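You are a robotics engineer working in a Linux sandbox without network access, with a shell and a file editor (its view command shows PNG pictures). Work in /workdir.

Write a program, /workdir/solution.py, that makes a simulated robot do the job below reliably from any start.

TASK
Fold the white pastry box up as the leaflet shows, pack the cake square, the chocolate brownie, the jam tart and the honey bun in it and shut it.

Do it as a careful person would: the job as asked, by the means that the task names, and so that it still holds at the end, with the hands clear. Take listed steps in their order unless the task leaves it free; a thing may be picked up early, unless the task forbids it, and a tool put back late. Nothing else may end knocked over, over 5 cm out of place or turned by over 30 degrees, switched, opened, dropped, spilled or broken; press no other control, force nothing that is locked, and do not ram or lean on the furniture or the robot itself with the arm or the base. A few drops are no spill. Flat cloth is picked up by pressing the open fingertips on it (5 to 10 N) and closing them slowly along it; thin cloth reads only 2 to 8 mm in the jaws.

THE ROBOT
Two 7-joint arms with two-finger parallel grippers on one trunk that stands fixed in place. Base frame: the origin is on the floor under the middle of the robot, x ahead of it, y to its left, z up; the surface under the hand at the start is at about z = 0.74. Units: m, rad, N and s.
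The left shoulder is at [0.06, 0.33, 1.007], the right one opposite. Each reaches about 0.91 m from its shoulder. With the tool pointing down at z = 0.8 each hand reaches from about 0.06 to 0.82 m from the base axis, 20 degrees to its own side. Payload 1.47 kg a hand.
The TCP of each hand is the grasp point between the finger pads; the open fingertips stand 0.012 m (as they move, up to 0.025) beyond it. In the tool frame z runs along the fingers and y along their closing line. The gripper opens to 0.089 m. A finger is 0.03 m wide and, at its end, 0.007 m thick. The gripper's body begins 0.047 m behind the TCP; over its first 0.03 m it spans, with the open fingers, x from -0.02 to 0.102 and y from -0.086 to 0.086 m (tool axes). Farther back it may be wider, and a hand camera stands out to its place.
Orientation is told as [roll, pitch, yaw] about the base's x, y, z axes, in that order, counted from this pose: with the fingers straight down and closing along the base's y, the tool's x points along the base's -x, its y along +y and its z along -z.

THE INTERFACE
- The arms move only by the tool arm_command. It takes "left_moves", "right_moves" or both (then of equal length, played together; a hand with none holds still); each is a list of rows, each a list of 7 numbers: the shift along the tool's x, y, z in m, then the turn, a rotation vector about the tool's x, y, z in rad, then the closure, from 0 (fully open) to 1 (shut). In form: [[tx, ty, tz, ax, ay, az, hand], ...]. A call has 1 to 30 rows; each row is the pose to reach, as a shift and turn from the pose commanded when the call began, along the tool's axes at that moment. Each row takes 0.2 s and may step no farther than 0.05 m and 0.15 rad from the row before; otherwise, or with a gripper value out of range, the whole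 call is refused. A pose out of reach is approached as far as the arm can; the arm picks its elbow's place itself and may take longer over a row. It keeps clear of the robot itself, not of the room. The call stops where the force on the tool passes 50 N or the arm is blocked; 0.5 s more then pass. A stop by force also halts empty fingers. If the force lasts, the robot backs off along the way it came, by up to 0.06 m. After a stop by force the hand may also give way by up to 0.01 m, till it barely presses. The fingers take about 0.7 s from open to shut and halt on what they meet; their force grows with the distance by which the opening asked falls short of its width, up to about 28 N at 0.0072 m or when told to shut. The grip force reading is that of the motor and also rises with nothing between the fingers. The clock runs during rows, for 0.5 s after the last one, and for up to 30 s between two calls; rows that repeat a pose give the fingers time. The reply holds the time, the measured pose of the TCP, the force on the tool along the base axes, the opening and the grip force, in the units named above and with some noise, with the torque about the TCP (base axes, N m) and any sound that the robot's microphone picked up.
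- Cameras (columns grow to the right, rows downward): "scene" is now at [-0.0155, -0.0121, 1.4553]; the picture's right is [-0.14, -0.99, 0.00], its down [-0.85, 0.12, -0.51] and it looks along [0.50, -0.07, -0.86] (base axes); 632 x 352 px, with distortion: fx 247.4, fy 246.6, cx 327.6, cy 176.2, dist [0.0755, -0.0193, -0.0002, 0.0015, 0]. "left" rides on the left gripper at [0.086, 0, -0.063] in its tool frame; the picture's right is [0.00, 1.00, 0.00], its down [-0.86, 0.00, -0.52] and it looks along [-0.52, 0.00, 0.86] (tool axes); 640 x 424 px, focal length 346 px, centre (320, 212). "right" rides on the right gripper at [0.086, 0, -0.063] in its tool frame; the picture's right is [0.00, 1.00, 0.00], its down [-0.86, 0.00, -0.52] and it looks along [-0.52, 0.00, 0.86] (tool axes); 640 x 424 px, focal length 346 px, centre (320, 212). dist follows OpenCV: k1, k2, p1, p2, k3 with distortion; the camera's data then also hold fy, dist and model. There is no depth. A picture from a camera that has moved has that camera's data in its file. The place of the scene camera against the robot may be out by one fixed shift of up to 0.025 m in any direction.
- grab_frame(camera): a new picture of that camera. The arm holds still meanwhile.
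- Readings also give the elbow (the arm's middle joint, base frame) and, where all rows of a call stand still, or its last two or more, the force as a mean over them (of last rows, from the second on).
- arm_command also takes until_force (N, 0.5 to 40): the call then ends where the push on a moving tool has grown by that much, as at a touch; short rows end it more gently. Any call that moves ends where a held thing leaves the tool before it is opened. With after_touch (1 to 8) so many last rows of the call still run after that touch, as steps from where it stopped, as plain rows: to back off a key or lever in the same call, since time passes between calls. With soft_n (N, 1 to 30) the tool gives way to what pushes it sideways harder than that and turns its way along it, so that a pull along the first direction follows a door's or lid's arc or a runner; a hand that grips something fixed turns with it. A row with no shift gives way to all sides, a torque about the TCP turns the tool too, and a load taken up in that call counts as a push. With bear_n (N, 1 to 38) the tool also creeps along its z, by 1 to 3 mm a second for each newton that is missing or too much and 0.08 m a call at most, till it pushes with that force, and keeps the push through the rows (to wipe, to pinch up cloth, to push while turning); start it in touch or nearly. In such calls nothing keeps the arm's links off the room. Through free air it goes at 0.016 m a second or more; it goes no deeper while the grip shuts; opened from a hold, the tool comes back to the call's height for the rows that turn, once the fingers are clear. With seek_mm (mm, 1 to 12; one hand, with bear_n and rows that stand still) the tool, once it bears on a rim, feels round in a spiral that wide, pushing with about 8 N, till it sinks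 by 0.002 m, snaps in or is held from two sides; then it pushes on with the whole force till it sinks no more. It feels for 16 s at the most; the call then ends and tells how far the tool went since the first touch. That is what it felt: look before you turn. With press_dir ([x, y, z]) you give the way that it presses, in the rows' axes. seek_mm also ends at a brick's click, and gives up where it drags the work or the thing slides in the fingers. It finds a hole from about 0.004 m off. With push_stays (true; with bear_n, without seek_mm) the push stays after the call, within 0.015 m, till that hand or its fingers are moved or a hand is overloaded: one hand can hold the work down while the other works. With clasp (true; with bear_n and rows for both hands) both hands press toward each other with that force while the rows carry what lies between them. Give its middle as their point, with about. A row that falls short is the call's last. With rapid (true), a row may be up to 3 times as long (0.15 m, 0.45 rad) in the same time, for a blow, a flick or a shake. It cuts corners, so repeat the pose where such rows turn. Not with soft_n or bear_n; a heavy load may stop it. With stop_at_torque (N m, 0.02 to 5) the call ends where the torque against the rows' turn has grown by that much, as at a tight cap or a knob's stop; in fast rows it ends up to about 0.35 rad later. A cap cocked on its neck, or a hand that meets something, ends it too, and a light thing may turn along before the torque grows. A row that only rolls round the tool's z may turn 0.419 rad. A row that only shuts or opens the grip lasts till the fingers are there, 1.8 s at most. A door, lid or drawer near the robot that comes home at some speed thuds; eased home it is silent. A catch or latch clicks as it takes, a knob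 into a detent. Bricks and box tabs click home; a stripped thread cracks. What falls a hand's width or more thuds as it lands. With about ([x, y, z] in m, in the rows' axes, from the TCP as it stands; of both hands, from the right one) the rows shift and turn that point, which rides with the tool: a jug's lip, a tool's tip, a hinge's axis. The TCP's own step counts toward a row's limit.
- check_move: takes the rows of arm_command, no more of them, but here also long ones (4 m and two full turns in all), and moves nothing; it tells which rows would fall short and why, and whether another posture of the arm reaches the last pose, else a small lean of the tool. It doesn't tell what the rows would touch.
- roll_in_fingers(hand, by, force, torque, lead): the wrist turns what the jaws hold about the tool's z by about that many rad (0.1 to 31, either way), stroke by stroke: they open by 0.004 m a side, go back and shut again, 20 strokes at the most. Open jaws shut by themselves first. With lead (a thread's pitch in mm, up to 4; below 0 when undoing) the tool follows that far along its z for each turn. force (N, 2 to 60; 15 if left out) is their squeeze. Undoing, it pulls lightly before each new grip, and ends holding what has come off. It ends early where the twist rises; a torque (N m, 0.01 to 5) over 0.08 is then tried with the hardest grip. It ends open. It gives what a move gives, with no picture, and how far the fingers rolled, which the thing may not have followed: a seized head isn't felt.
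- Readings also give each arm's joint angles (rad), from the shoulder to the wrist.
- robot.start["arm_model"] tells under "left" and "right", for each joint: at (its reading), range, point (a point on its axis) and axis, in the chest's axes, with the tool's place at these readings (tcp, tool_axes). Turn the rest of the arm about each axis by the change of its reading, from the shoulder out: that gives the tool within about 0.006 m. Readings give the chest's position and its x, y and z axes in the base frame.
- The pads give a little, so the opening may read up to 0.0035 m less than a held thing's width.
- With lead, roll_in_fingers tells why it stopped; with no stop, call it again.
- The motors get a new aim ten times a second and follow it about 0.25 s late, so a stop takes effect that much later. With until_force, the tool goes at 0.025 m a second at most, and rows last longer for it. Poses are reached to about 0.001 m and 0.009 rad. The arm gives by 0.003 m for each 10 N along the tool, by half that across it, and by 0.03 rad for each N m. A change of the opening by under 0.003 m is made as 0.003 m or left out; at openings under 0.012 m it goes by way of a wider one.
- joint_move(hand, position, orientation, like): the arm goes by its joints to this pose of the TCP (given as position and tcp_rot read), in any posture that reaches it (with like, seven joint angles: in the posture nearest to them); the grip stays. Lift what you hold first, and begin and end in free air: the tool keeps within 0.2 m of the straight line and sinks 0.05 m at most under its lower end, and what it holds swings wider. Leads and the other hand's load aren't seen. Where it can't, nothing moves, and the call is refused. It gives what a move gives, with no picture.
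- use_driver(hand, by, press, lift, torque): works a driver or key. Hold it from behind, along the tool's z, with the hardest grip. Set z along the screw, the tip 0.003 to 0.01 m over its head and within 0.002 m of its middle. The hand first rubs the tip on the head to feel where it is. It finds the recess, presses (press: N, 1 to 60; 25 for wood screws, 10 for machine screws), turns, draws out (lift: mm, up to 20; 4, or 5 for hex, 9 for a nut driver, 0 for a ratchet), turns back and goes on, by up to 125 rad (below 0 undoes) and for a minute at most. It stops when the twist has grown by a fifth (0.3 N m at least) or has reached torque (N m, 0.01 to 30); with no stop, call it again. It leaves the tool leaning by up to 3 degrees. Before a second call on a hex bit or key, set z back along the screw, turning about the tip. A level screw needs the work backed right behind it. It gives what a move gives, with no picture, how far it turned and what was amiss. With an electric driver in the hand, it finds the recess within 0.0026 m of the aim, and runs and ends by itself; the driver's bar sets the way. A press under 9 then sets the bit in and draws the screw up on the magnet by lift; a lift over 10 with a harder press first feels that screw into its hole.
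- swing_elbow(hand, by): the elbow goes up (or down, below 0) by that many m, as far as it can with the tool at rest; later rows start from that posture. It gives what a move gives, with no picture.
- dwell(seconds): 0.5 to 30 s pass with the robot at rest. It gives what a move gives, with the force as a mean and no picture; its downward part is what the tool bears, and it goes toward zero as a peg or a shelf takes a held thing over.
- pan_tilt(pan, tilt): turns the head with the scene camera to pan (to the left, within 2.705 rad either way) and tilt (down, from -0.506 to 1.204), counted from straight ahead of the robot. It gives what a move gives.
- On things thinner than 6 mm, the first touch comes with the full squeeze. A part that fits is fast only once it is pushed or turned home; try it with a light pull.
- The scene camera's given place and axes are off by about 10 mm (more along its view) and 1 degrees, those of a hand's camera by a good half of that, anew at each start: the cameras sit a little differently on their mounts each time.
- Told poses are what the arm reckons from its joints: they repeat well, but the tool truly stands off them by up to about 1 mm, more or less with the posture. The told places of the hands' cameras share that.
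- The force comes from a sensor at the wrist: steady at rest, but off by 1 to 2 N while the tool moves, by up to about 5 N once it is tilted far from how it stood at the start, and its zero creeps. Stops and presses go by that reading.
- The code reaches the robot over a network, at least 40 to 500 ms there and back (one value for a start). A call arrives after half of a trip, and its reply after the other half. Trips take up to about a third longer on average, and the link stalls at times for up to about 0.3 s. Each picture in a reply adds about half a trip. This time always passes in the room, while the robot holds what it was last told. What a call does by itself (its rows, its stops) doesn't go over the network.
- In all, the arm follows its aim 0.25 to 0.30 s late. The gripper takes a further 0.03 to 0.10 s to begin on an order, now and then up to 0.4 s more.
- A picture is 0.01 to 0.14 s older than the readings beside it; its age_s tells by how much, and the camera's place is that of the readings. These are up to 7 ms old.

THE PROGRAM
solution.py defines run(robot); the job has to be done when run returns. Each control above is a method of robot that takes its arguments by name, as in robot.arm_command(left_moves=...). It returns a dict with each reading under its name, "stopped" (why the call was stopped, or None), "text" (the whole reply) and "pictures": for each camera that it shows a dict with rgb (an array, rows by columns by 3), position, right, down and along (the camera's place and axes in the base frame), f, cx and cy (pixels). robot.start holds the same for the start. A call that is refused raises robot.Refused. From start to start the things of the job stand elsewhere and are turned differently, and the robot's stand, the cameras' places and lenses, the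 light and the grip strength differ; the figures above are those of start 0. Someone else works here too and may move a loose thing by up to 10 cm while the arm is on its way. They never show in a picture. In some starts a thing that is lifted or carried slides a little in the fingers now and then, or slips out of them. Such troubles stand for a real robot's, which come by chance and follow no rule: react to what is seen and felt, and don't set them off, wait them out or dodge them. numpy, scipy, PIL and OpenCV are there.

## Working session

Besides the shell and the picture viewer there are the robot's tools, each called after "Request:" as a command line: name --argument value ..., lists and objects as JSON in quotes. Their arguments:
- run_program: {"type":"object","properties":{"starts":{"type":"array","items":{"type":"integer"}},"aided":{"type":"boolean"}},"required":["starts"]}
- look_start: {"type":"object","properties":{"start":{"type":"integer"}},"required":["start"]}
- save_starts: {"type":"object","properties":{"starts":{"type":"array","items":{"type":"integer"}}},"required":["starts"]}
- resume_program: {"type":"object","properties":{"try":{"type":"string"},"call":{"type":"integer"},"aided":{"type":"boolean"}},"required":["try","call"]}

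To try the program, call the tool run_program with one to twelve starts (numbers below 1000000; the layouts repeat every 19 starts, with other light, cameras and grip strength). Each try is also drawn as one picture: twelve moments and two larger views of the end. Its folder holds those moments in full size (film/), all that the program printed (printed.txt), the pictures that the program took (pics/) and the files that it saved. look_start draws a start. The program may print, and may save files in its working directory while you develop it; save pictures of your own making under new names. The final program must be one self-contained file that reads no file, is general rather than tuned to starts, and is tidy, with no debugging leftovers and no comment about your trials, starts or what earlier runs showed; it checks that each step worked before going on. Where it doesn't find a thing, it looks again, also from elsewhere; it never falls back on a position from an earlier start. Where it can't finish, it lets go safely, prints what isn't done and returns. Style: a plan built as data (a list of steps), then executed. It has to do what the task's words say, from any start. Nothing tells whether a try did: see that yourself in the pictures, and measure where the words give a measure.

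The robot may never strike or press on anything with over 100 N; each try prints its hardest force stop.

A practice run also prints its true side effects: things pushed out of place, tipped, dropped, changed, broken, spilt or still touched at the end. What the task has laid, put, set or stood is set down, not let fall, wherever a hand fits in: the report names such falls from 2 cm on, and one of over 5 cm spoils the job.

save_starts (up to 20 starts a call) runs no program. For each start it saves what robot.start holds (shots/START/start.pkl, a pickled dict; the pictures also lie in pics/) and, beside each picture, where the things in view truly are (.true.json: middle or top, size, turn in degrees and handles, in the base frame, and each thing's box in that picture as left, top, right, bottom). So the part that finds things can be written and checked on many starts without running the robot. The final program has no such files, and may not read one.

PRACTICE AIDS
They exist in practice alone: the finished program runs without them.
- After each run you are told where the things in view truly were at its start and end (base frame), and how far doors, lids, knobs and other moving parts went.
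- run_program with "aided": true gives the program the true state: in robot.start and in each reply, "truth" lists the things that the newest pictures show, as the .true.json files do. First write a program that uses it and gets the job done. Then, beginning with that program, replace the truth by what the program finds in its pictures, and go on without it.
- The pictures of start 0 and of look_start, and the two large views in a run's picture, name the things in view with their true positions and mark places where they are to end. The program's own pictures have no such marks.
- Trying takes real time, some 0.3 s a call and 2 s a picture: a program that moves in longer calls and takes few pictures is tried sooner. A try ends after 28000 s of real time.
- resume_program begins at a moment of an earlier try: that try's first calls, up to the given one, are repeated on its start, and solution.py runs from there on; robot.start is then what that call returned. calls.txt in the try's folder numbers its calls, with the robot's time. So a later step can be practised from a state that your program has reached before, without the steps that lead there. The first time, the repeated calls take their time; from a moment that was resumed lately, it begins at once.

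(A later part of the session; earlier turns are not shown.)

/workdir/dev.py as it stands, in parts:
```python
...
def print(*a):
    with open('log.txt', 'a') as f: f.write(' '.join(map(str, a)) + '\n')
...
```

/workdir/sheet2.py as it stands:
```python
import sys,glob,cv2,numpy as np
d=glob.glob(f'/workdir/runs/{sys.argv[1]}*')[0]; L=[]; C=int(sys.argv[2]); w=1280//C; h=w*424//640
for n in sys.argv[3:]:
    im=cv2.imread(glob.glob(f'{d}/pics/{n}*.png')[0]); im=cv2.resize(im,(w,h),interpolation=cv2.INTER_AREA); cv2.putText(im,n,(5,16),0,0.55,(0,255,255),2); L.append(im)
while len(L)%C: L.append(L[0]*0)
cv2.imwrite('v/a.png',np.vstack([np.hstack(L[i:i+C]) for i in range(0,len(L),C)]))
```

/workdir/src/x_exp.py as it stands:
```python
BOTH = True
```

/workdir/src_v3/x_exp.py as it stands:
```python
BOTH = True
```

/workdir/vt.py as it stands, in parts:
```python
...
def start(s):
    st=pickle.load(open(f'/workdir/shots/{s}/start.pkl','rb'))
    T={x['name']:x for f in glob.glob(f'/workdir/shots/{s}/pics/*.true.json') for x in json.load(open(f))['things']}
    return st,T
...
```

Request:
resume_program --try "094_start154" --call 153

```text
start 154: the program ran to its end; ended at 351 s after 3 calls; force stops 0; side effects: bake box front is still touched; bake box inner is still touched; bake box right back ear is still touched; bake box left back ear is still touched; picture: runs/096_start154/film.png
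truly, at the start (base frame, m): white pastry box middle [0.454, -0.206, 0.741], turned 171.0 degrees; cake square middle [0.641, 0.042, 0.752], turned 146.0 degrees; white pastry box inside top [0.454, -0.208, 0.743], turned 171.0 degrees; chocolate brownie middle [0.492, 0.086, 0.751], turned 179.0 degrees; jam tart middle [0.361, 0.242, 0.75], turned -45.0 degrees; honey bun middle [0.342, 0.079, 0.752], turned 29.0 degrees; white pastry box inner wall middle [0.482, -0.041, 0.741], turned to 0.0 degrees (shut 90.0, open 0.0); white pastry box right side middle [0.35, -0.188, 0.741], turned to 0.0 degrees (shut 90.0, open 0.0); white pastry box front wall middle [0.473, -0.096, 0.741], turned to -0.0 degrees (shut 90.0, open 0.0); white pastry box wall top middle [0.477, -0.069, 0.741], turned to -0.0 degrees (shut 90.0, open 0.0); white pastry box right front ear middle [0.368, -0.077, 0.741], turned to -0.0 degrees (shut 90.0, open 0.0); white pastry box back wall middle [0.436, -0.316, 0.741], turned to -0.0 degrees (shut 90.0, open 0.0); white pastry box left side middle [0.559, -0.223, 0.741], turned to 0.0 degrees (shut 90.0, open 0.0); white pastry box right back ear middle [0.332, -0.298, 0.741], turned to 0.0 degrees (shut 90.0, open 0.0); box leaflet middle [0.696, -0.241, 0.873], turned -95.0 degrees; white pastry box left front ear middle [0.577, -0.112, 0.741], turned to -0.0 degrees (shut 90.0, open 0.0)
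truly, at the end (base frame, m): white pastry box middle [0.375, -0.183, 0.741], turned -180.0 degrees; cake square middle [0.641, 0.042, 0.752], turned 146.0 degrees; white pastry box inside top [0.375, -0.185, 0.743], turned -180.0 degrees; chocolate brownie middle [0.492, 0.086, 0.751], turned 179.0 degrees; jam tart middle [0.361, 0.242, 0.75], turned -45.0 degrees; honey bun middle [0.342, 0.079, 0.752], turned 29.0 degrees; white pastry box wall top middle [0.374, -0.099, 0.792], turned to 70.7 degrees (shut 90.0, open 0.0); white pastry box inner wall middle [0.374, -0.106, 0.769], turned to 100.6 degrees (shut 90.0, open 0.0); white pastry box front wall middle [0.374, -0.096, 0.766], turned to 89.1 degrees (shut 90.0, open 0.0); white pastry box left front ear middle [0.426, -0.1, 0.765], turned to 89.6 degrees (shut 90.0, open 0.0); white pastry box right back ear middle [0.322, -0.27, 0.765], turned to 83.2 degrees (shut 90.0, open 0.0); white pastry box back wall middle [0.375, -0.295, 0.743], turned to 2.7 degrees (shut 90.0, open 0.0); white pastry box left back ear middle [0.428, -0.27, 0.765], turned to 82.7 degrees (shut 90.0, open 0.0); white pastry box right side middle [0.294, -0.184, 0.766], turned to 91.8 degrees (shut 90.0, open 0.0); white pastry box left side middle [0.455, -0.183, 0.766], turned to 91.8 degrees (shut 90.0, open 0.0); white pastry box lid middle [0.375, -0.401, 0.744], turned to -2.5 degrees (shut 90.0, open 0.0)
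truly, parts that move: white pastry box inner wall turns from 90 (shut) to 0 (open) degrees: 0 at the start, 0 to 109 on the way, 100.6 at the end; white pastry box right side turns from 90 (shut) to 0 (open) degrees: 0 at the start, 0 to 91.9 on the way, 91.8 at the end; white pastry box front wall turns from 90 (shut) to 0 (open) degrees: -0 at the start, -0 to 89.8 on the way, 89.1 at the end; white pastry box wall top turns from 90 (shut) to 0 (open) degrees: -0 at the start, -0 to 70.7 on the way, 70.7 at the end; white pastry box right front ear turns from 90 (shut) to 0 (open) degrees: -0 at the start, -0 to -0 on the way, -0 at the end; white pastry box back wall turns from 90 (shut) to 0 (open) degrees: -0 at the start, -0 to 3.7 on the way, 2.7 at the end; white pastry box left side turns from 90 (shut) to 0 (open) degrees: 0 at the start, 0 to 91.8 on the way, 91.8 at the end; white pastry box right back ear turns from 90 (shut) to 0 (open) degrees: 0 at the start, 0 to 86.7 on the way, 83.2 at the end
time: 350.2 | left_position: [0.3763, -0.0974, 0.7839] | left_tcp_rot: [0.199, 0.004, -3.14] | left_contact_force: [-0.5, -1.0, 4.2] | left_mean force: [-0.56, -1.09, 4.03] | left_finger_gap: 0.0148 | left_gripper_force: 28.3 | left_joint angles: [0.909, 0.403, 0.005, 2.143, 0.271, 0.45, 0.679] | right_position: [0.375, -0.2639, 0.7979] | right_tcp_rot: [0.005, 0.004, 1.573] | right_contact_force: [-3.8, -0.2, 16.6] | right_mean force: [-3.78, -0.11, 17.79] | right_still pressing with: 16 | right_finger_gap: 0.0904 | right_gripper_force: 3.8 | right_joint angles: [-0.271, -0.159, 0.504, 2.763, 0.148, 0.527, 1.67] | right joints allow a turn about the tool's z of: [2.094, -4.887]
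```

Request:
resume_program --try "094_start154" --call 149

```text
start 154: the program ran to its end; ended at 344 s after 3 calls; force stops 0; side effects: bake box front is still touched; bake box inner is still touched; picture: runs/097_start154/film.png
truly, at the start (base frame, m): white pastry box middle [0.454, -0.206, 0.741], turned 171.0 degrees; cake square middle [0.641, 0.042, 0.752], turned 146.0 degrees; white pastry box inside top [0.454, -0.208, 0.743], turned 171.0 degrees; chocolate brownie middle [0.492, 0.086, 0.751], turned 179.0 degrees; jam tart middle [0.361, 0.242, 0.75], turned -45.0 degrees; honey bun middle [0.342, 0.079, 0.752], turned 29.0 degrees; white pastry box inner wall middle [0.482, -0.041, 0.741], turned to 0.0 degrees (shut 90.0, open 0.0); white pastry box right side middle [0.35, -0.188, 0.741], turned to 0.0 degrees (shut 90.0, open 0.0); white pastry box front wall middle [0.473, -0.096, 0.741], turned to -0.0 degrees (shut 90.0, open 0.0); white pastry box wall top middle [0.477, -0.069, 0.741], turned to -0.0 degrees (shut 90.0, open 0.0); white pastry box right front ear middle [0.368, -0.077, 0.741], turned to -0.0 degrees (shut 90.0, open 0.0); white pastry box back wall middle [0.436, -0.316, 0.741], turned to -0.0 degrees (shut 90.0, open 0.0); white pastry box left side middle [0.559, -0.223, 0.741], turned to 0.0 degrees (shut 90.0, open 0.0); white pastry box right back ear middle [0.332, -0.298, 0.741], turned to 0.0 degrees (shut 90.0, open 0.0); box leaflet middle [0.696, -0.241, 0.873], turned -95.0 degrees; white pastry box left front ear middle [0.577, -0.112, 0.741], turned to -0.0 degrees (shut 90.0, open 0.0)
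truly, at the end (base frame, m): white pastry box middle [0.375, -0.186, 0.742], turned 180.0 degrees; white pastry box inside top [0.375, -0.188, 0.744], turned 180.0 degrees; chocolate brownie middle [0.492, 0.086, 0.751], turned 179.0 degrees; jam tart middle [0.361, 0.242, 0.75], turned -45.0 degrees; honey bun middle [0.342, 0.079, 0.752], turned 29.0 degrees; white pastry box wall top middle [0.375, -0.102, 0.792], turned to 69.2 degrees (shut 90.0, open 0.0); white pastry box inner wall middle [0.375, -0.106, 0.769], turned to 110.9 degrees (shut 90.0, open 0.0); white pastry box front wall middle [0.375, -0.099, 0.766], turned to 90.0 degrees (shut 90.0, open 0.0); white pastry box left front ear middle [0.428, -0.103, 0.767], turned to 89.6 degrees (shut 90.0, open 0.0); white pastry box right back ear middle [0.319, -0.269, 0.768], turned to 89.5 degrees (shut 90.0, open 0.0); white pastry box left back ear middle [0.429, -0.269, 0.768], turned to 90.1 degrees (shut 90.0, open 0.0); white pastry box back wall middle [0.374, -0.297, 0.745], turned to 3.7 degrees (shut 90.0, open 0.0); white pastry box left side middle [0.457, -0.186, 0.767], turned to 88.3 degrees (shut 90.0, open 0.0); white pastry box right side middle [0.292, -0.185, 0.767], turned to 88.3 degrees (shut 90.0, open 0.0); white pastry box lid middle [0.373, -0.403, 0.751], turned to -1.4 degrees (shut 90.0, open 0.0); white pastry box right lid wing middle [0.277, -0.406, 0.751], turned to 0.0 degrees (shut 90.0, open 0.0)
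truly, parts that move: white pastry box inner wall turns from 90 (shut) to 0 (open) degrees: 0 at the start, 0 to 111.1 on the way, 110.9 at the end; white pastry box right side turns from 90 (shut) to 0 (open) degrees: 0 at the start, 0 to 136.9 on the way, 88.3 at the end; white pastry box front wall turns from 90 (shut) to 0 (open) degrees: -0 at the start, -0 to 93.1 on the way, 90 at the end; white pastry box wall top turns from 90 (shut) to 0 (open) degrees: -0 at the start, -0 to 101.8 on the way, 69.2 at the end; white pastry box right front ear turns from 90 (shut) to 0 (open) degrees: -0 at the start, -3.2 to 172 on the way, 89.6 at the end; white pastry box back wall turns from 90 (shut) to 0 (open) degrees: -0 at the start, -0 to 23.9 on the way, 3.7 at the end; white pastry box left side turns from 90 (shut) to 0 (open) degrees: 0 at the start, 0 to 141.3 on the way, 88.3 at the end; white pastry box right back ear turns from 90 (shut) to 0 (open) degrees: 0 at the start, -4.9 to 172 on the way, 89.5 at the end
time: 342.7 | left_position: [0.3768, -0.1021, 0.7841] | left_tcp_rot: [0.012, 0.011, 3.138] | left_contact_force: [-0.5, 1.0, 4.0] | left_finger_gap: 0.0092 | left_gripper_force: 28.3 | left_joint angles: [1.045, 0.469, -0.112, 1.988, 0.077, 0.672, 0.881] | right_position: [0.3728, -0.2643, 0.8045] | right_tcp_rot: [0.002, 0.0, 1.573] | right_contact_force: [-0.4, 0.2, 0.0] | right_finger_gap: 0.0888 | right_gripper_force: 0.1 | right_joint angles: [-0.258, -0.195, 0.497, 2.77, 0.178, 0.552, 1.648] | left joints allow a turn about the tool's z of: [4.712, -2.793]
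```

Request:
resume_program --try "094_start154" --call 154

```text
start 154: the program ran to its end; ended at 355 s after 3 calls; force stops 0; side effects: bake box front is still touched; bake box inner is still touched; bake box back is still touched; bake box lid is still touched; picture: runs/098_start154/film.png
truly, at the start (base frame, m): white pastry box middle [0.454, -0.206, 0.741], turned 171.0 degrees; cake square middle [0.641, 0.042, 0.752], turned 146.0 degrees; white pastry box inside top [0.454, -0.208, 0.743], turned 171.0 degrees; chocolate brownie middle [0.492, 0.086, 0.751], turned 179.0 degrees; jam tart middle [0.361, 0.242, 0.75], turned -45.0 degrees; honey bun middle [0.342, 0.079, 0.752], turned 29.0 degrees; white pastry box inner wall middle [0.482, -0.041, 0.741], turned to 0.0 degrees (shut 90.0, open 0.0); white pastry box right side middle [0.35, -0.188, 0.741], turned to 0.0 degrees (shut 90.0, open 0.0); white pastry box front wall middle [0.473, -0.096, 0.741], turned to -0.0 degrees (shut 90.0, open 0.0); white pastry box wall top middle [0.477, -0.069, 0.741], turned to -0.0 degrees (shut 90.0, open 0.0); white pastry box right front ear middle [0.368, -0.077, 0.741], turned to -0.0 degrees (shut 90.0, open 0.0); white pastry box back wall middle [0.436, -0.316, 0.741], turned to -0.0 degrees (shut 90.0, open 0.0); white pastry box left side middle [0.559, -0.223, 0.741], turned to 0.0 degrees (shut 90.0, open 0.0); white pastry box right back ear middle [0.332, -0.298, 0.741], turned to 0.0 degrees (shut 90.0, open 0.0); box leaflet middle [0.696, -0.241, 0.873], turned -95.0 degrees; white pastry box left front ear middle [0.577, -0.112, 0.741], turned to -0.0 degrees (shut 90.0, open 0.0)
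truly, at the end (base frame, m): white pastry box middle [0.373, -0.127, 0.829], turned 179.0 degrees; white pastry box inside top [0.373, -0.129, 0.83], turned 179.0 degrees; chocolate brownie middle [0.492, 0.086, 0.751], turned 179.0 degrees; jam tart middle [0.361, 0.242, 0.75], turned -45.0 degrees; honey bun middle [0.342, 0.079, 0.752], turned 29.0 degrees; white pastry box wall top middle [0.374, -0.073, 0.915], turned to 53.9 degrees (shut 90.0, open 0.0); white pastry box front wall middle [0.374, -0.06, 0.892], turned to 86.0 degrees (shut 90.0, open 0.0); white pastry box inner wall middle [0.374, -0.081, 0.892], turned to 92.2 degrees (shut 90.0, open 0.0); white pastry box back wall middle [0.372, -0.226, 0.778], turned to 0.7 degrees (shut 90.0, open 0.0); white pastry box left front ear middle [0.426, -0.065, 0.89], turned to 89.4 degrees (shut 90.0, open 0.0); white pastry box lid middle [0.371, -0.329, 0.756], turned to 19.2 degrees (shut 90.0, open 0.0); white pastry box left back ear middle [0.426, -0.215, 0.811], turned to 84.4 degrees (shut 90.0, open 0.0); white pastry box right back ear middle [0.318, -0.212, 0.813], turned to 90.1 degrees (shut 90.0, open 0.0); white pastry box left lid wing middle [0.467, -0.333, 0.756], turned to 1.3 degrees (shut 90.0, open 0.0); white pastry box right lid wing middle [0.275, -0.331, 0.756], turned to 0.0 degrees (shut 90.0, open 0.0); white pastry box left side middle [0.455, -0.139, 0.851], turned to 89.7 degrees (shut 90.0, open 0.0)
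truly, parts that move: white pastry box inner wall turns from 90 (shut) to 0 (open) degrees: 0 at the start, 0 to 109 on the way, 92.2 at the end; white pastry box right side turns from 90 (shut) to 0 (open) degrees: 0 at the start, 0 to 91.9 on the way, 89.9 at the end; white pastry box front wall turns from 90 (shut) to 0 (open) degrees: -0 at the start, -0 to 89.8 on the way, 86 at the end; white pastry box wall top turns from 90 (shut) to 0 (open) degrees: -0 at the start, -0 to 70.7 on the way, 53.9 at the end; white pastry box right front ear turns from 90 (shut) to 0 (open) degrees: -0 at the start, -0 to -0 on the way, -0 at the end; white pastry box back wall turns from 90 (shut) to 0 (open) degrees: -0 at the start, -0 to 3.7 on the way, 0.7 at the end; white pastry box left side turns from 90 (shut) to 0 (open) degrees: 0 at the start, 0 to 91.8 on the way, 89.7 at the end; white pastry box right back ear turns from 90 (shut) to 0 (open) degrees: 0 at the start, 0 to 90.1 on the way, 90.1 at the end
time: 353.9 | left_position: [0.3756, -0.0653, 0.9164] | left_tcp_rot: [0.21, 0.002, 3.131] | left_contact_force: [-1.1, -1.2, -5.1] | left_finger_gap: 0.0249 | left_gripper_force: 28.3 | left_joint angles: [0.853, 0.073, -0.002, 2.155, 0.199, 0.764, 0.709] | right_position: [0.3751, -0.2639, 0.779] | right_tcp_rot: [-0.004, -0.004, 1.571] | right_contact_force: [-0.4, 2.5, 5.7] | right_still pressing with: 16 | right_finger_gap: 0.0904 | right_gripper_force: 2.4 | right_joint angles: [-0.286, -0.086, 0.513, 2.78, 0.106, 0.435, 1.7] | left joints allow a turn about the tool's z of: [3.665, -2.269] | stopped in row 8 (right hand): the held thing left the tool; the commanded pose is now the measured one
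```

Request:
resume_program --try "094_start154" --call 155

```text
start 154: the program ran to its end; ended at 357 s after 3 calls; force stops 0; side effects: bake box front is still touched; bake box inner is still touched; picture: runs/099_start154/film.png
truly, at the start (base frame, m): white pastry box middle [0.454, -0.206, 0.741], turned 171.0 degrees; cake square middle [0.641, 0.042, 0.752], turned 146.0 degrees; white pastry box inside top [0.454, -0.208, 0.743], turned 171.0 degrees; chocolate brownie middle [0.492, 0.086, 0.751], turned 179.0 degrees; jam tart middle [0.361, 0.242, 0.75], turned -45.0 degrees; honey bun middle [0.342, 0.079, 0.752], turned 29.0 degrees; white pastry box inner wall middle [0.482, -0.041, 0.741], turned to 0.0 degrees (shut 90.0, open 0.0); white pastry box right side middle [0.35, -0.188, 0.741], turned to 0.0 degrees (shut 90.0, open 0.0); white pastry box front wall middle [0.473, -0.096, 0.741], turned to -0.0 degrees (shut 90.0, open 0.0); white pastry box wall top middle [0.477, -0.069, 0.741], turned to -0.0 degrees (shut 90.0, open 0.0); white pastry box right front ear middle [0.368, -0.077, 0.741], turned to -0.0 degrees (shut 90.0, open 0.0); white pastry box back wall middle [0.436, -0.316, 0.741], turned to -0.0 degrees (shut 90.0, open 0.0); white pastry box left side middle [0.559, -0.223, 0.741], turned to 0.0 degrees (shut 90.0, open 0.0); white pastry box right back ear middle [0.332, -0.298, 0.741], turned to 0.0 degrees (shut 90.0, open 0.0); box leaflet middle [0.696, -0.241, 0.873], turned -95.0 degrees; white pastry box left front ear middle [0.577, -0.112, 0.741], turned to -0.0 degrees (shut 90.0, open 0.0)
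truly, at the end (base frame, m): white pastry box middle [0.373, -0.155, 0.871], turned 179.0 degrees; cake square middle [0.641, 0.042, 0.752], turned 146.0 degrees; white pastry box inside top [0.373, -0.156, 0.873], turned 179.0 degrees; chocolate brownie middle [0.492, 0.086, 0.751], turned 179.0 degrees; jam tart middle [0.361, 0.242, 0.75], turned -45.0 degrees; honey bun middle [0.342, 0.079, 0.752], turned 29.0 degrees; white pastry box wall top middle [0.374, -0.067, 0.914], turned to 71.4 degrees (shut 90.0, open 0.0); white pastry box inner wall middle [0.374, -0.075, 0.892], turned to 102.1 degrees (shut 90.0, open 0.0); white pastry box front wall middle [0.374, -0.066, 0.889], turned to 89.3 degrees (shut 90.0, open 0.0); white pastry box back wall middle [0.372, -0.266, 0.88], turned to 1.2 degrees (shut 90.0, open 0.0); white pastry box left front ear middle [0.426, -0.07, 0.889], turned to 89.6 degrees (shut 90.0, open 0.0); white pastry box left back ear middle [0.426, -0.239, 0.902], turned to 84.4 degrees (shut 90.0, open 0.0); white pastry box right back ear middle [0.318, -0.235, 0.902], turned to 90.0 degrees (shut 90.0, open 0.0); white pastry box lid middle [0.371, -0.37, 0.897], turned to 4.1 degrees (shut 90.0, open 0.0); white pastry box left side middle [0.455, -0.154, 0.896], turned to 89.7 degrees (shut 90.0, open 0.0); white pastry box right side middle [0.291, -0.152, 0.896], turned to 89.6 degrees (shut 90.0, open 0.0)
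truly, parts that move: white pastry box inner wall turns from 90 (shut) to 0 (open) degrees: 0 at the start, 0 to 109 on the way, 102.1 at the end; white pastry box right side turns from 90 (shut) to 0 (open) degrees: 0 at the start, 0 to 91.9 on the way, 89.6 at the end; white pastry box front wall turns from 90 (shut) to 0 (open) degrees: -0 at the start, -0 to 89.8 on the way, 89.3 at the end; white pastry box wall top turns from 90 (shut) to 0 (open) degrees: -0 at the start, -0 to 71.5 on the way, 71.4 at the end; white pastry box right front ear turns from 90 (shut) to 0 (open) degrees: -0 at the start, -0 to -0 on the way, -0 at the end; white pastry box back wall turns from 90 (shut) to 0 (open) degrees: -0 at the start, -0 to 3.7 on the way, 1.2 at the end; white pastry box left side turns from 90 (shut) to 0 (open) degrees: 0 at the start, 0 to 91.8 on the way, 89.7 at the end; white pastry box right back ear turns from 90 (shut) to 0 (open) degrees: 0 at the start, 0 to 90.1 on the way, 90 at the end
time: 356.3 | left_position: [0.3758, -0.0649, 0.9179] | left_tcp_rot: [0.222, 0.002, 3.131] | left_contact_force: [-1.0, 0.4, -0.6] | left_finger_gap: 0.012 | left_gripper_force: 28.3 | left_joint angles: [0.85, 0.066, -0.002, 2.162, 0.215, 0.756, 0.693] | right_position: [0.3738, -0.2642, 0.914] | right_tcp_rot: [0.0, 0.0, 1.573] | right_contact_force: [-0.6, -0.2, 0.1] | right_finger_gap: 0.0888 | right_gripper_force: 0.1 | right_joint angles: [-0.222, -0.49, 0.41, 2.627, 0.229, 0.983, 1.587] | right joints allow a turn about the tool's z of: [2.269, -5.76]
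```

```bash
cd /workdir && python - <<'E'
import glob
for d in sorted(glob.glob('runs/09[034]_*')):
    L=[l.split() for l in open(d+'/calls.txt')]; t=0; segs=[]; cur=[]
    for n,tt,_,k,*_ in L:
        dt=float(tt)-t; t=float(tt)
        if k=='grab_frame':
            if cur: segs.append((cur,dt)); cur=[]
        else: cur.append((int(n),f'{dt:.1f}'+('J' if k=='joint_move' else '')))
    for s,g in segs:
        if len(s)>=19 and 110<s[0][0]<175: print(d[-3:],f'[{g:.1f}]',s[0][0],' '.join(x[1] for x in s))
E
python sheet2.py 094_start154 3 163 164 199 200 202 203
```

```text
134 [0.1] 150 6.7 1.1 7.5 1.7 1.3 3.6 1.5 2.1 3.6 0.9 1.0 1.1 1.3 1.5 1.5 2.1 1.3 1.7 1.9 2.3 2.8 2.3 1.3 5.5
135 [0.1] 115 6.2 1.0 2.5 1.6 1.3 3.6 1.6 2.1 3.7 0.8 1.6 1.1 1.8 1.4 1.5 2.6 1.2 1.7 1.8 2.2 2.9 2.3 1.4 5.4
135 [0.1] 149 6.5 2.5 2.6 1.9 3.3 3.2 5.7 4.2 3.5 3.2 5.6 4.3 2.3 2.7 3.0 2.9 3.4 3.5 3.2
136 [0.0] 138 6.2 1.0 2.4 1.6 1.4 3.0 1.4 2.1 3.9 0.9 1.6 1.0 1.2 1.5 1.4 2.6 1.3 1.6 1.8 2.2 2.8 2.3 1.2 5.6 1.7J
136 [0.1] 173 6.5 2.5 2.4 1.8 3.0 3.2 5.6 4.0 3.6 3.2 5.6 4.1 2.2 2.6 3.0 2.9 3.4 2.4 3.0
137 [0.2] 148 7.7 1.2 2.6 1.9 1.4 3.2 1.6 2.3 3.6 2.0 1.0 1.2 1.5 1.6 1.6 2.2 1.4 1.8 2.0 2.5 3.5 2.4 1.4 5.6 2.1J
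138 [0.6] 115 6.8 1.5 2.8 2.1 1.6 3.5 1.8 2.5 4.1 1.3 1.4 1.5 1.6 1.8 1.9 2.4 1.6 2.1 2.3 2.6 2.6 3.5 2.7 1.6 5.9 2.1J
138 [0.6] 151 7.1 2.8 3.1 2.2 4.3 3.6 6.0 4.7 4.6 3.6 6.1 4.6 2.7 3.0 3.5 3.2 4.0 2.7 3.5
140 [0.1] 124 6.1 1.1 2.4 1.7 1.2 3.1 1.4 2.1 3.7 1.4 1.0 1.6 1.8 1.4 1.5 2.1 1.2 1.8 1.9 2.2 2.3 2.8 2.3 1.2 5.5
140 [0.1] 159 6.5 2.6 2.2 1.9 3.2 3.2 5.7 4.0 3.5 3.2 5.9 4.0 2.3 2.6 3.0 2.9 3.2 2.3 3.1
142 [0.1] 130 6.1 1.0 2.5 1.6 2.1 3.6 1.6 2.0 3.9 0.9 1.0 1.1 1.2 1.5 2.1 2.1 1.2 1.7 1.8 2.3 2.8 2.2 1.3 5.4
142 [0.1] 164 6.5 2.6 3.2 1.9 3.0 3.2 5.7 4.0 3.5 3.2 5.7 4.0 2.3 2.6 3.2 2.8 3.3 2.2 3.0
143 [0.1] 122 6.4 1.0 2.5 1.6 1.2 3.1 1.4 2.0 4.0 0.8 1.6 1.5 1.5 1.4 2.0 2.0 1.2 1.8 1.9 2.3 3.2 2.2 1.3 5.4 1.7J
143 [0.1] 157 6.4 2.6 2.6 1.8 3.0 3.3 5.6 4.6 3.4 3.2 5.6 4.0 2.3 2.6 3.0 2.8 3.5 2.2 3.0
144 [0.1] 122 6.9 1.0 2.4 1.7 1.3 3.1 1.5 2.1 3.9 0.8 1.2 1.0 1.2 1.5 1.4 2.5 1.3 2.0 1.8 2.2 3.0 2.3 1.2 5.4 1.6J
144 [0.1] 158 6.4 2.6 2.4 1.8 3.0 3.2 5.7 4.0 3.4 3.1 5.7 4.2 2.2 2.6 3.1 2.8 3.2 3.0 3.1
145 [0.4] 129 6.6 1.4 3.6 2.0 2.5 3.4 1.7 2.3 4.1 1.1 1.9 1.0 1.4 2.1 1.7 2.4 2.9 1.5 2.0 2.2 2.5 3.2 2.5 1.6 5.7 2.6J
145 [0.3] 165 6.4 3.4 2.8 2.1 3.3 3.4 6.0 4.3 3.7 3.6 5.9 5.2 2.6 3.0 3.6 3.2 3.7 2.5 3.5
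146 [0.2] 122 7.1 1.1 2.5 1.7 1.3 3.2 1.5 2.1 3.8 0.9 1.6 0.9 1.1 1.3 1.5 1.5 2.1 1.3 2.1 1.8 1.7 2.3 2.3 2.9 2.3 1.3 5.5 1.7J
146 [0.2] 160 6.7 2.6 2.7 1.9 3.1 3.2 5.7 4.1 3.5 3.3 5.9 4.1 2.3 2.7 3.1 2.9 3.5 2.3 3.2
150 [0.0] 127 6.1 1.0 2.4 1.6 1.3 3.0 1.6 2.0 3.4 1.0 1.0 1.2 1.5 1.4 2.0 1.2 1.6 1.8 2.2 2.8 2.2 1.2 5.4 1.9J
150 [0.0] 161 6.6 2.5 2.6 1.8 3.0 3.2 5.6 4.2 3.4 3.2 5.6 4.3 2.2 2.6 3.0 2.8 3.6 2.2 3.0
149 [0.1] 126 6.4 1.0 2.4 1.6 1.3 3.1 1.4 2.0 3.7 0.8 1.0 1.0 1.2 1.4 1.5 2.0 1.2 1.6 1.8 2.2 2.2 1.6 1.6 1.2 1.6 1.8 2.2 2.8 2.2 1.2 5.6
149 [0.1] 167 6.3 2.5 2.6 1.9 3.2 3.1 5.6 4.2 3.6 3.2 5.8 4.2 2.2 2.8 3.0 2.8 3.1 3.0 3.0
168 [0.1] 115 6.2 1.2 2.4 1.7 1.2 3.6 1.4 2.0 3.9 0.8 1.7 0.9 1.0 1.8 1.4 1.4 2.6 1.3 1.6 1.8 2.3 2.9 2.3 1.2 5.4
168 [0.1] 150 6.0 2.6 2.2 1.9 3.2 3.1 5.6 4.3 3.4 3.2 5.8 4.0 2.3 2.6 3.0 2.9 3.4 2.2 3.2
187 [0.2] 115 6.2 1.1 3.0 1.7 1.3 3.3 1.5 2.1 4.2 1.5 1.0 1.1 1.3 1.4 1.5 2.1 1.2 1.7 1.9 2.3 2.2 2.9 2.3 1.3 5.4 1.7J
187 [0.2] 151 6.3 2.6 2.2 1.9 3.3 3.2 5.6 4.4 3.6 3.3 5.7 4.1 2.4 2.6 3.3 2.9 3.4 2.5 3.2
153 [0.0] 130 6.1 1.0 2.4 1.6 1.5 3.1 1.4 2.0 4.0 0.8 1.0 1.0 1.2 1.4 1.4 2.0 1.2 1.6 1.8 2.2 2.9 2.2 1.2 5.7
153 [0.1] 164 5.9 2.5 2.4 1.8 3.1 3.2 5.6 4.0 3.4 3.2 5.8 4.0 2.2 2.6 3.0 2.8 3.2 2.2 3.0
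154 [0.3] 131 7.0 1.7 2.5 2.3 1.4 3.9 1.6 2.2 3.5 1.2 1.1 1.4 1.6 1.5 2.2 1.3 1.6 2.0 1.5 1.6 2.4 1.7 1.8 2.5 1.2 3.4J 5.4J 5.6 2.6J 4.0J
155 [0.2] 136 7.1 1.4 2.6 1.7 1.4 3.1 1.6 2.1 4.4 1.5 1.1 1.1 1.9 1.6 2.0 2.2 1.3 1.7 2.0 2.3 3.1 2.4 1.5 5.5 2.5J
155 [0.2] 171 6.7 2.6 2.5 2.0 3.2 3.3 5.7 5.0 3.5 3.3 6.0 4.5 2.3 2.6 3.2 2.9 3.5 2.4 3.3
156 [0.2] 130 6.5 1.2 2.6 1.8 1.7 3.3 1.6 2.2 4.2 1.0 1.2 1.7 1.5 1.7 2.2 2.2 1.4 2.2 2.1 2.3 3.0 2.4 1.5 5.6 1.7J
156 [0.2] 165 6.9 3.0 2.8 2.0 3.2 3.4 5.8 4.2 3.8 3.4 5.8 4.3 2.5 2.8 3.3 3.0 3.6 2.5 3.4
157 [0.1] 137 9.0 1.0 2.6 1.6 1.4 3.0 1.5 2.0 3.4 0.8 1.1 1.0 1.2 1.5 2.0 2.0 1.2 2.2 2.1 2.2 2.8 2.2 1.4 5.5 2.1J
157 [0.1] 172 6.0 2.5 2.6 1.8 3.2 3.2 5.7 4.0 3.4 3.1 5.9 4.0 2.2 2.7 3.0 2.8 3.6 2.6 3.1
159 [0.3] 124 6.4 1.1 2.6 1.8 1.5 3.7 1.6 2.1 3.9 1.0 1.7 1.2 1.9 1.7 1.6 2.2 1.4 1.9 2.0 2.4 2.4 3.0 2.4 1.6 5.5
159 [0.2] 159 6.1 2.8 2.3 2.0 3.4 3.4 5.7 4.2 3.6 3.4 5.8 4.2 2.4 2.6 3.3 2.9 3.8 3.6 3.2
161 [0.2] 130 6.4 2.0 2.6 1.8 1.3 3.7 1.6 2.1 4.0 1.0 1.3 1.2 1.9 1.6 1.5 2.3 1.4 1.8 2.0 2.3 3.0 2.4 1.4 6.3
161 [0.3] 164 6.3 2.7 2.6 2.0 3.2 3.3 5.8 4.4 3.6 3.2 6.0 4.2 2.5 2.7 3.2 3.1 3.5 2.6 3.1
162 [0.1] 122 6.3 1.2 2.4 1.7 1.3 3.2 1.4 2.0 3.4 1.6 0.8 1.0 1.3 1.4 1.2 1.6 1.2 1.7 2.2 3.0 2.2 1.2 5.6 1.8J
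162 [0.1] 156 6.1 2.5 2.6 1.9 3.0 3.3 5.6 5.2 3.6 3.2 5.7 4.0 3.1 3.4 3.0 3.1 3.7 2.3 3.1
163 [0.2] 122 6.6 1.8 2.5 1.7 2.1 3.2 1.4 2.1 4.3 0.9 1.0 1.1 1.3 1.4 1.5 2.1 1.3 2.3 1.9 2.2 2.9 2.3 1.4 5.5
163 [0.2] 156 6.5 2.5 2.3 1.8 3.1 3.2 5.7 4.1 3.5 3.2 5.9 4.0 2.4 2.7 3.1 2.9 3.6 2.5 3.0
164 [0.3] 136 7.2 1.2 2.6 1.8 1.5 3.8 1.8 2.4 4.4 0.9 1.2 1.2 1.4 1.6 2.2 2.2 1.4 1.6 2.0 2.4 2.4 1.8 1.8 1.4 2.6 1.8 2.5 3.2 2.9 2.4 1.6 5.6 2.4J
165 [0.1] 124 6.3 1.0 2.4 1.6 1.2 3.0 1.5 2.0 3.8 0.8 1.0 1.0 1.1 1.4 1.4 2.0 1.2 1.6 1.7 2.2 2.8 2.2 1.2 5.4 1.7J
165 [0.0] 159 6.7 2.4 2.6 1.8 3.0 3.0 5.6 4.2 3.4 3.1 5.6 4.2 2.3 2.6 3.0 2.8 3.4 2.5 3.1
167 [0.2] 115 6.2 1.0 2.5 1.6 1.3 3.6 1.7 2.0 3.8 0.9 1.8 0.9 1.1 1.8 1.4 2.0 2.6 1.3 1.7 1.8 2.3 2.9 2.2 1.5 5.4
167 [0.1] 150 6.6 2.7 2.5 1.9 3.0 3.3 5.8 4.3 3.6 3.3 5.8 4.1 2.3 2.6 3.1 2.9 3.5 3.0 3.1
```

View /workdir/v/a.png

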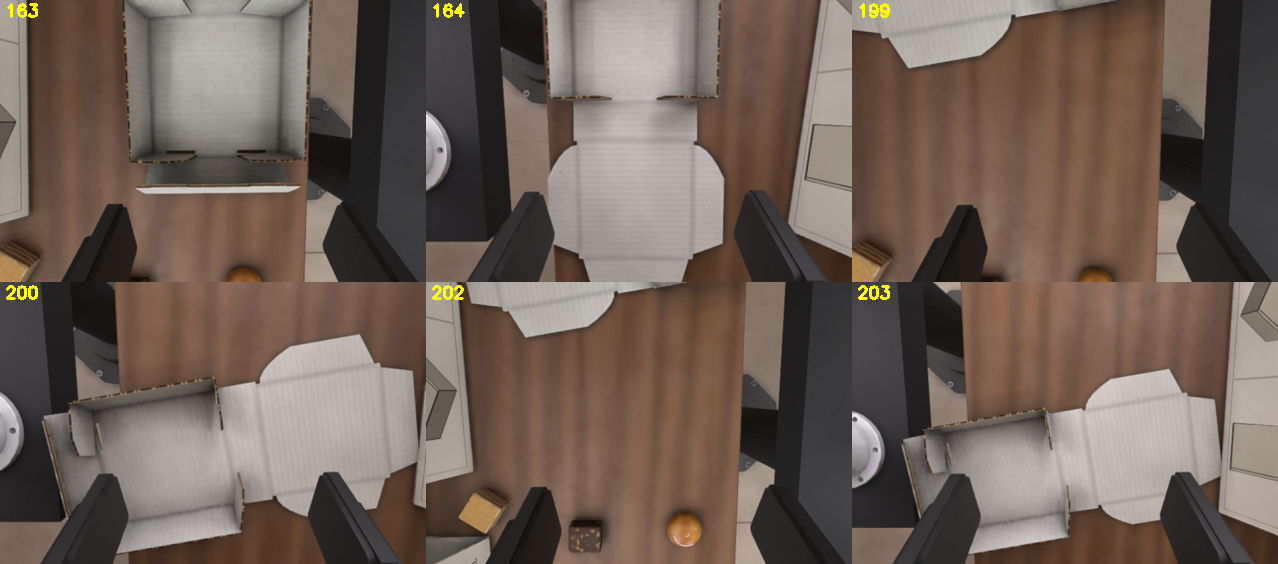

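```bash
cd /workdir; cat > peek.py <<'E'
def run(robot):
    print(" | ".join(l for l in robot.start["text"].split("\n") if not l.startswith(("chest","head","left_elb","right_elb","left_mom","right_mom","left_joint","right_joint","left joints","right joints")))[:1500])
    for c in ("scene","left","right"): robot.grab_frame(camera=c)
E
cp peek.py solution.py
```

```text
(no output)
```

Request:
resume_program --try "094_start154" --call 138

```text
start 154: the program ran to its end; ended at 324 s after 3 calls; force stops 0; side effects: bake box front is still touched; bake box right back ear is still touched; bake box left back ear is still touched; picture: runs/100_start154/film.png
truly, at the start (base frame, m): white pastry box middle [0.454, -0.206, 0.741], turned 171.0 degrees; cake square middle [0.641, 0.042, 0.752], turned 146.0 degrees; white pastry box inside top [0.454, -0.208, 0.743], turned 171.0 degrees; chocolate brownie middle [0.492, 0.086, 0.751], turned 179.0 degrees; jam tart middle [0.361, 0.242, 0.75], turned -45.0 degrees; honey bun middle [0.342, 0.079, 0.752], turned 29.0 degrees; white pastry box inner wall middle [0.482, -0.041, 0.741], turned to 0.0 degrees (shut 90.0, open 0.0); white pastry box right side middle [0.35, -0.188, 0.741], turned to 0.0 degrees (shut 90.0, open 0.0); white pastry box front wall middle [0.473, -0.096, 0.741], turned to -0.0 degrees (shut 90.0, open 0.0); white pastry box wall top middle [0.477, -0.069, 0.741], turned to -0.0 degrees (shut 90.0, open 0.0); white pastry box right front ear middle [0.368, -0.077, 0.741], turned to -0.0 degrees (shut 90.0, open 0.0); white pastry box back wall middle [0.436, -0.316, 0.741], turned to -0.0 degrees (shut 90.0, open 0.0); white pastry box left side middle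 [0.559, -0.223, 0.741], turned to 0.0 degrees (shut 90.0, open 0.0); white pastry box right back ear middle [0.332, -0.298, 0.741], turned to 0.0 degrees (shut 90.0, open 0.0); box leaflet middle [0.696, -0.241, 0.873], turned -95.0 degrees; white pastry box left front ear middle [0.577, -0.112, 0.741], turned to -0.0 degrees (shut 90.0, open 0.0)
truly, at the end (base frame, m): white pastry box middle [0.374, -0.183, 0.742], turned -180.0 degrees; cake square middle [0.641, 0.042, 0.752], turned 146.0 degrees; white pastry box inside top [0.374, -0.185, 0.743], turned -180.0 degrees; jam tart middle [0.361, 0.242, 0.75], turned -45.0 degrees; honey bun middle [0.342, 0.079, 0.752], turned 29.0 degrees; white pastry box wall top middle [0.374, -0.1, 0.793], turned to 56.6 degrees (shut 90.0, open 0.0); white pastry box inner wall middle [0.374, -0.126, 0.801], turned to 18.6 degrees (shut 90.0, open 0.0); white pastry box front wall middle [0.374, -0.096, 0.767], turned to 90.0 degrees (shut 90.0, open 0.0); white pastry box left back ear middle [0.428, -0.265, 0.765], turned to 91.6 degrees (shut 90.0, open 0.0); white pastry box back wall middle [0.375, -0.294, 0.743], turned to 3.7 degrees (shut 90.0, open 0.0); white pastry box right back ear middle [0.322, -0.266, 0.765], turned to 91.6 degrees (shut 90.0, open 0.0); white pastry box left side middle [0.455, -0.183, 0.767], turned to 92.0 degrees (shut 90.0, open 0.0); white pastry box right side middle [0.294, -0.183, 0.767], turned to 92.0 degrees (shut 90.0, open 0.0); white pastry box lid middle [0.375, -0.4, 0.747], turned to -1.6 degrees (shut 90.0, open 0.0); white pastry box left lid wing middle [0.471, -0.403, 0.748], turned to 1.3 degrees (shut 90.0, open 0.0); white pastry box right lid wing middle [0.279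, -0.404, 0.747], turned to 0.0 degrees (shut 90.0, open 0.0)
truly, parts that move: white pastry box inner wall turns from 90 (shut) to 0 (open) degrees: 0 at the start, 0 to 43.6 on the way, 18.6 at the end; white pastry box right side turns from 90 (shut) to 0 (open) degrees: 0 at the start, 0 to 136.9 on the way, 92 at the end; white pastry box front wall turns from 90 (shut) to 0 (open) degrees: -0 at the start, -0 to 93.1 on the way, 90 at the end; white pastry box wall top turns from 90 (shut) to 0 (open) degrees: -0 at the start, -0 to 101.8 on the way, 56.6 at the end; white pastry box right front ear turns from 90 (shut) to 0 (open) degrees: -0 at the start, -3.2 to 172 on the way, 91.3 at the end; white pastry box back wall turns from 90 (shut) to 0 (open) degrees: -0 at the start, -0 to 23.9 on the way, 3.7 at the end; white pastry box left side turns from 90 (shut) to 0 (open) degrees: 0 at the start, 0 to 141.3 on the way, 92 at the end; white pastry box right back ear turns from 90 (shut) to 0 (open) degrees: 0 at the start, -4.9 to 172 on the way, 91.6 at the end
time: 322.5 | left_position: [0.3752, -0.0977, 0.8247] | left_tcp_rot: [1.042, 0.0, 3.14] | left_contact_force: [-0.4, 3.5, 1.7] | left_finger_gap: 0.0728 | left_gripper_force: 1.6 | right_position: [0.377, -0.264, 0.7984] | right_tcp_rot: [-0.002, 0.0, 1.573] | right_contact_force: [-1.7, -0.6, 16.2] | right_still pressing with: 16 | right_finger_gap: 0.0899 | right_gripper_force: 2.9
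```

Request:
resume_program --try "094_start154" --call 139

```text
start 154: the program ran to its end; ended at 328 s after 3 calls; force stops 0; side effects: bake box front is still touched; bake box inner is still touched; bake box right back ear is still touched; bake box left back ear is still touched; picture: runs/101_start154/film.png
truly, at the start (base frame, m): white pastry box middle [0.454, -0.206, 0.741], turned 171.0 degrees; cake square middle [0.641, 0.042, 0.752], turned 146.0 degrees; white pastry box inside top [0.454, -0.208, 0.743], turned 171.0 degrees; chocolate brownie middle [0.492, 0.086, 0.751], turned 179.0 degrees; jam tart middle [0.361, 0.242, 0.75], turned -45.0 degrees; honey bun middle [0.342, 0.079, 0.752], turned 29.0 degrees; white pastry box inner wall middle [0.482, -0.041, 0.741], turned to 0.0 degrees (shut 90.0, open 0.0); white pastry box right side middle [0.35, -0.188, 0.741], turned to 0.0 degrees (shut 90.0, open 0.0); white pastry box front wall middle [0.473, -0.096, 0.741], turned to -0.0 degrees (shut 90.0, open 0.0); white pastry box wall top middle [0.477, -0.069, 0.741], turned to -0.0 degrees (shut 90.0, open 0.0); white pastry box right front ear middle [0.368, -0.077, 0.741], turned to -0.0 degrees (shut 90.0, open 0.0); white pastry box back wall middle [0.436, -0.316, 0.741], turned to -0.0 degrees (shut 90.0, open 0.0); white pastry box left side middle [0.559, -0.223, 0.741], turned to 0.0 degrees (shut 90.0, open 0.0); white pastry box right back ear middle [0.332, -0.298, 0.741], turned to 0.0 degrees (shut 90.0, open 0.0); box leaflet middle [0.696, -0.241, 0.873], turned -95.0 degrees; white pastry box left front ear middle [0.577, -0.112, 0.741], turned to -0.0 degrees (shut 90.0, open 0.0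)
truly, at the end (base frame, m): white pastry box middle [0.375, -0.183, 0.741], turned -180.0 degrees; white pastry box inside top [0.375, -0.185, 0.743], turned -180.0 degrees; chocolate brownie middle [0.492, 0.086, 0.751], turned 179.0 degrees; jam tart middle [0.361, 0.242, 0.75], turned -45.0 degrees; honey bun middle [0.342, 0.079, 0.752], turned 29.0 degrees; white pastry box wall top middle [0.375, -0.101, 0.79], turned to 91.4 degrees (shut 90.0, open 0.0); white pastry box inner wall middle [0.375, -0.123, 0.775], turned to 37.9 degrees (shut 90.0, open 0.0); white pastry box front wall middle [0.375, -0.097, 0.766], turned to 90.5 degrees (shut 90.0, open 0.0); white pastry box left front ear middle [0.426, -0.101, 0.765], turned to 91.7 degrees (shut 90.0, open 0.0); white pastry box left back ear middle [0.428, -0.265, 0.765], turned to 92.4 degrees (shut 90.0, open 0.0); white pastry box back wall middle [0.375, -0.295, 0.743], turned to 3.7 degrees (shut 90.0, open 0.0); white pastry box right back ear middle [0.322, -0.266, 0.765], turned to 91.9 degrees (shut 90.0, open 0.0); white pastry box left side middle [0.456, -0.183, 0.766], turned to 91.6 degrees (shut 90.0, open 0.0); white pastry box right side middle [0.294, -0.183, 0.766], turned to 91.6 degrees (shut 90.0, open 0.0); white pastry box lid middle [0.375, -0.4, 0.747], turned to -1.7 degrees (shut 90.0, open 0.0); white pastry box left lid wing middle [0.471, -0.403, 0.748], turned to 1.3 degrees (shut 90.0, open 0.0)
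truly, parts that move: white pastry box inner wall turns from 90 (shut) to 0 (open) degrees: 0 at the start, 0 to 38.5 on the way, 37.9 at the end; white pastry box right side turns from 90 (shut) to 0 (open) degrees: 0 at the start, 0 to 92 on the way, 91.6 at the end; white pastry box front wall turns from 90 (shut) to 0 (open) degrees: -0 at the start, -0 to 90.5 on the way, 90.5 at the end; white pastry box wall top turns from 90 (shut) to 0 (open) degrees: -0 at the start, -0 to 91.4 on the way, 91.4 at the end; white pastry box right front ear turns from 90 (shut) to 0 (open) degrees: -0 at the start, -0 to 91.3 on the way, 91.1 at the end; white pastry box back wall turns from 90 (shut) to 0 (open) degrees: -0 at the start, -0 to 3.7 on the way, 3.7 at the end; white pastry box left side turns from 90 (shut) to 0 (open) degrees: 0 at the start, 0 to 92 on the way, 91.6 at the end; white pastry box right back ear turns from 90 (shut) to 0 (open) degrees: 0 at the start, 0 to 91.9 on the way, 91.9 at the end
time: 326.5 | left_position: [0.3767, -0.1133, 0.7923] | left_tcp_rot: [-0.002, 0.007, 3.14] | left_contact_force: [-1.1, 0.6, 0.2] | left_finger_gap: 0.0364 | left_gripper_force: 2.4 | right_position: [0.3771, -0.2641, 0.7987] | right_tcp_rot: [-0.002, 0.0, 1.571] | right_contact_force: [-1.7, -0.6, 16.9] | right_still pressing with: 16 | right_finger_gap: 0.0899 | right_gripper_force: 2.8 | stopped in row 14 (left hand): the held thing left the tool; the commanded pose is now the measured one
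```

```bash
cd /workdir; cat lg; printf 'BOTH=1\n' > src/x_exp.py; ./mk dev to=11 cheat=0 exp=x_exp.py
```

```text
#!/bin/bash
# lg RUN [STEP...] : summary lines, or all lines of these steps
d=$(ls -d /workdir/runs/$1* | head -1); shift
if [ -z "$1" ]; then grep -v '^   [0-9]' $d/log.txt | sed -E 's/^  seen .*\| true/  true/; s/ after call/ @/' | cut -c1-${W:-170} | paste -sd' ' | sed 's/ == /\n/g' | sed -E 's/ +/ /g; s/^([0-9]+) [^@]*@ ([0-9]+) t=[0-9.]+/\1@\2/'; else
for s in "$@"; do sed -n "/^== $s /,/^== $((s+1)) /p" $d/log.txt | grep -v "^== $((s+1)) " | sed -E 's/^  seen .*\| true/  true/; s/the commanded pose.*//' | cut -c1-${W:-200}; done; fi
```

Request:
run_program --starts '[154]' --aided true

```text
start 154: the program ran to its end; ended at 302 s after 140 calls; force stops 0; side effects: none; picture: runs/102_start154/film.png
truly, at the start (base frame, m): white pastry box middle [0.454, -0.206, 0.741], turned 171.0 degrees; cake square middle [0.641, 0.042, 0.752], turned 146.0 degrees; white pastry box inside top [0.454, -0.208, 0.743], turned 171.0 degrees; chocolate brownie middle [0.492, 0.086, 0.751], turned 179.0 degrees; jam tart middle [0.361, 0.242, 0.75], turned -45.0 degrees; honey bun middle [0.342, 0.079, 0.752], turned 29.0 degrees; white pastry box inner wall middle [0.482, -0.041, 0.741], turned to 0.0 degrees (shut 90.0, open 0.0); white pastry box right side middle [0.35, -0.188, 0.741], turned to 0.0 degrees (shut 90.0, open 0.0); white pastry box front wall middle [0.473, -0.096, 0.741], turned to -0.0 degrees (shut 90.0, open 0.0); white pastry box wall top middle [0.477, -0.069, 0.741], turned to -0.0 degrees (shut 90.0, open 0.0); white pastry box right front ear middle [0.368, -0.077, 0.741], turned to -0.0 degrees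 (shut 90.0, open 0.0); white pastry box back wall middle [0.436, -0.316, 0.741], turned to -0.0 degrees (shut 90.0, open 0.0); white pastry box left side middle [0.559, -0.223, 0.741], turned to 0.0 degrees (shut 90.0, open 0.0); white pastry box right back ear middle [0.332, -0.298, 0.741], turned to 0.0 degrees (shut 90.0, open 0.0); box leaflet middle [0.696, -0.241, 0.873], turned -95.0 degrees; white pastry box left front ear middle [0.577, -0.112, 0.741], turned to -0.0 degrees (shut 90.0, open 0.0)
truly, at the end (base frame, m): white pastry box middle [0.376, -0.181, 0.741], turned 180.0 degrees; cake square middle [0.641, 0.042, 0.752], turned 146.0 degrees; white pastry box inside top [0.376, -0.183, 0.743], turned 180.0 degrees; chocolate brownie middle [0.492, 0.086, 0.751], turned 179.0 degrees; jam tart middle [0.361, 0.242, 0.75], turned -45.0 degrees; honey bun middle [0.342, 0.079, 0.752], turned 29.0 degrees; white pastry box wall top middle [0.376, -0.098, 0.79], turned to 93.7 degrees (shut 90.0, open 0.0); white pastry box front wall middle [0.376, -0.094, 0.766], turned to 89.4 degrees (shut 90.0, open 0.0); white pastry box inner wall middle [0.376, -0.101, 0.766], turned to 85.4 degrees (shut 90.0, open 0.0); white pastry box right side middle [0.295, -0.181, 0.766], turned to 91.5 degrees (shut 90.0, open 0.0); white pastry box left side middle [0.457, -0.181, 0.766], turned to 91.5 degrees (shut 90.0, open 0.0); white pastry box left back ear middle [0.429, -0.264, 0.765], turned to 90.7 degrees (shut 90.0, open 0.0); white pastry box right back ear middle [0.322, -0.263, 0.765], turned to 91.6 degrees (shut 90.0, open 0.0); white pastry box lid middle [0.375, -0.398, 0.747], turned to -1.9 degrees (shut 90.0, open 0.0); white pastry box back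 wall middle [0.376, -0.292, 0.743], turned to 3.4 degrees (shut 90.0, open 0.0); white pastry box left lid wing middle [0.471, -0.402, 0.747], turned to 1.3 degrees (shut 90.0, open 0.0)
truly, parts that move: white pastry box inner wall turns from 90 (shut) to 0 (open) degrees: 0 at the start, 0 to 110.3 on the way, 85.4 at the end; white pastry box right side turns from 90 (shut) to 0 (open) degrees: 0 at the start, 0 to 136.9 on the way, 91.5 at the end; white pastry box front wall turns from 90 (shut) to 0 (open) degrees: -0 at the start, -0 to 93.8 on the way, 89.4 at the end; white pastry box wall top turns from 90 (shut) to 0 (open) degrees: -0 at the start, -0 to 98.3 on the way, 93.7 at the end; white pastry box right front ear turns from 90 (shut) to 0 (open) degrees: -0 at the start, -3.2 to 172 on the way, 89.6 at the end; white pastry box back wall turns from 90 (shut) to 0 (open) degrees: -0 at the start, -0 to 24.9 on the way, 3.4 at the end; white pastry box left side turns from 90 (shut) to 0 (open) degrees: 0 at the start, 0 to 141.4 on the way, 91.5 at the end; white pastry box right back ear turns from 90 (shut) to 0 (open) degrees: 0 at the start, -5.2 to 172 on the way, 91.6 at the end
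```

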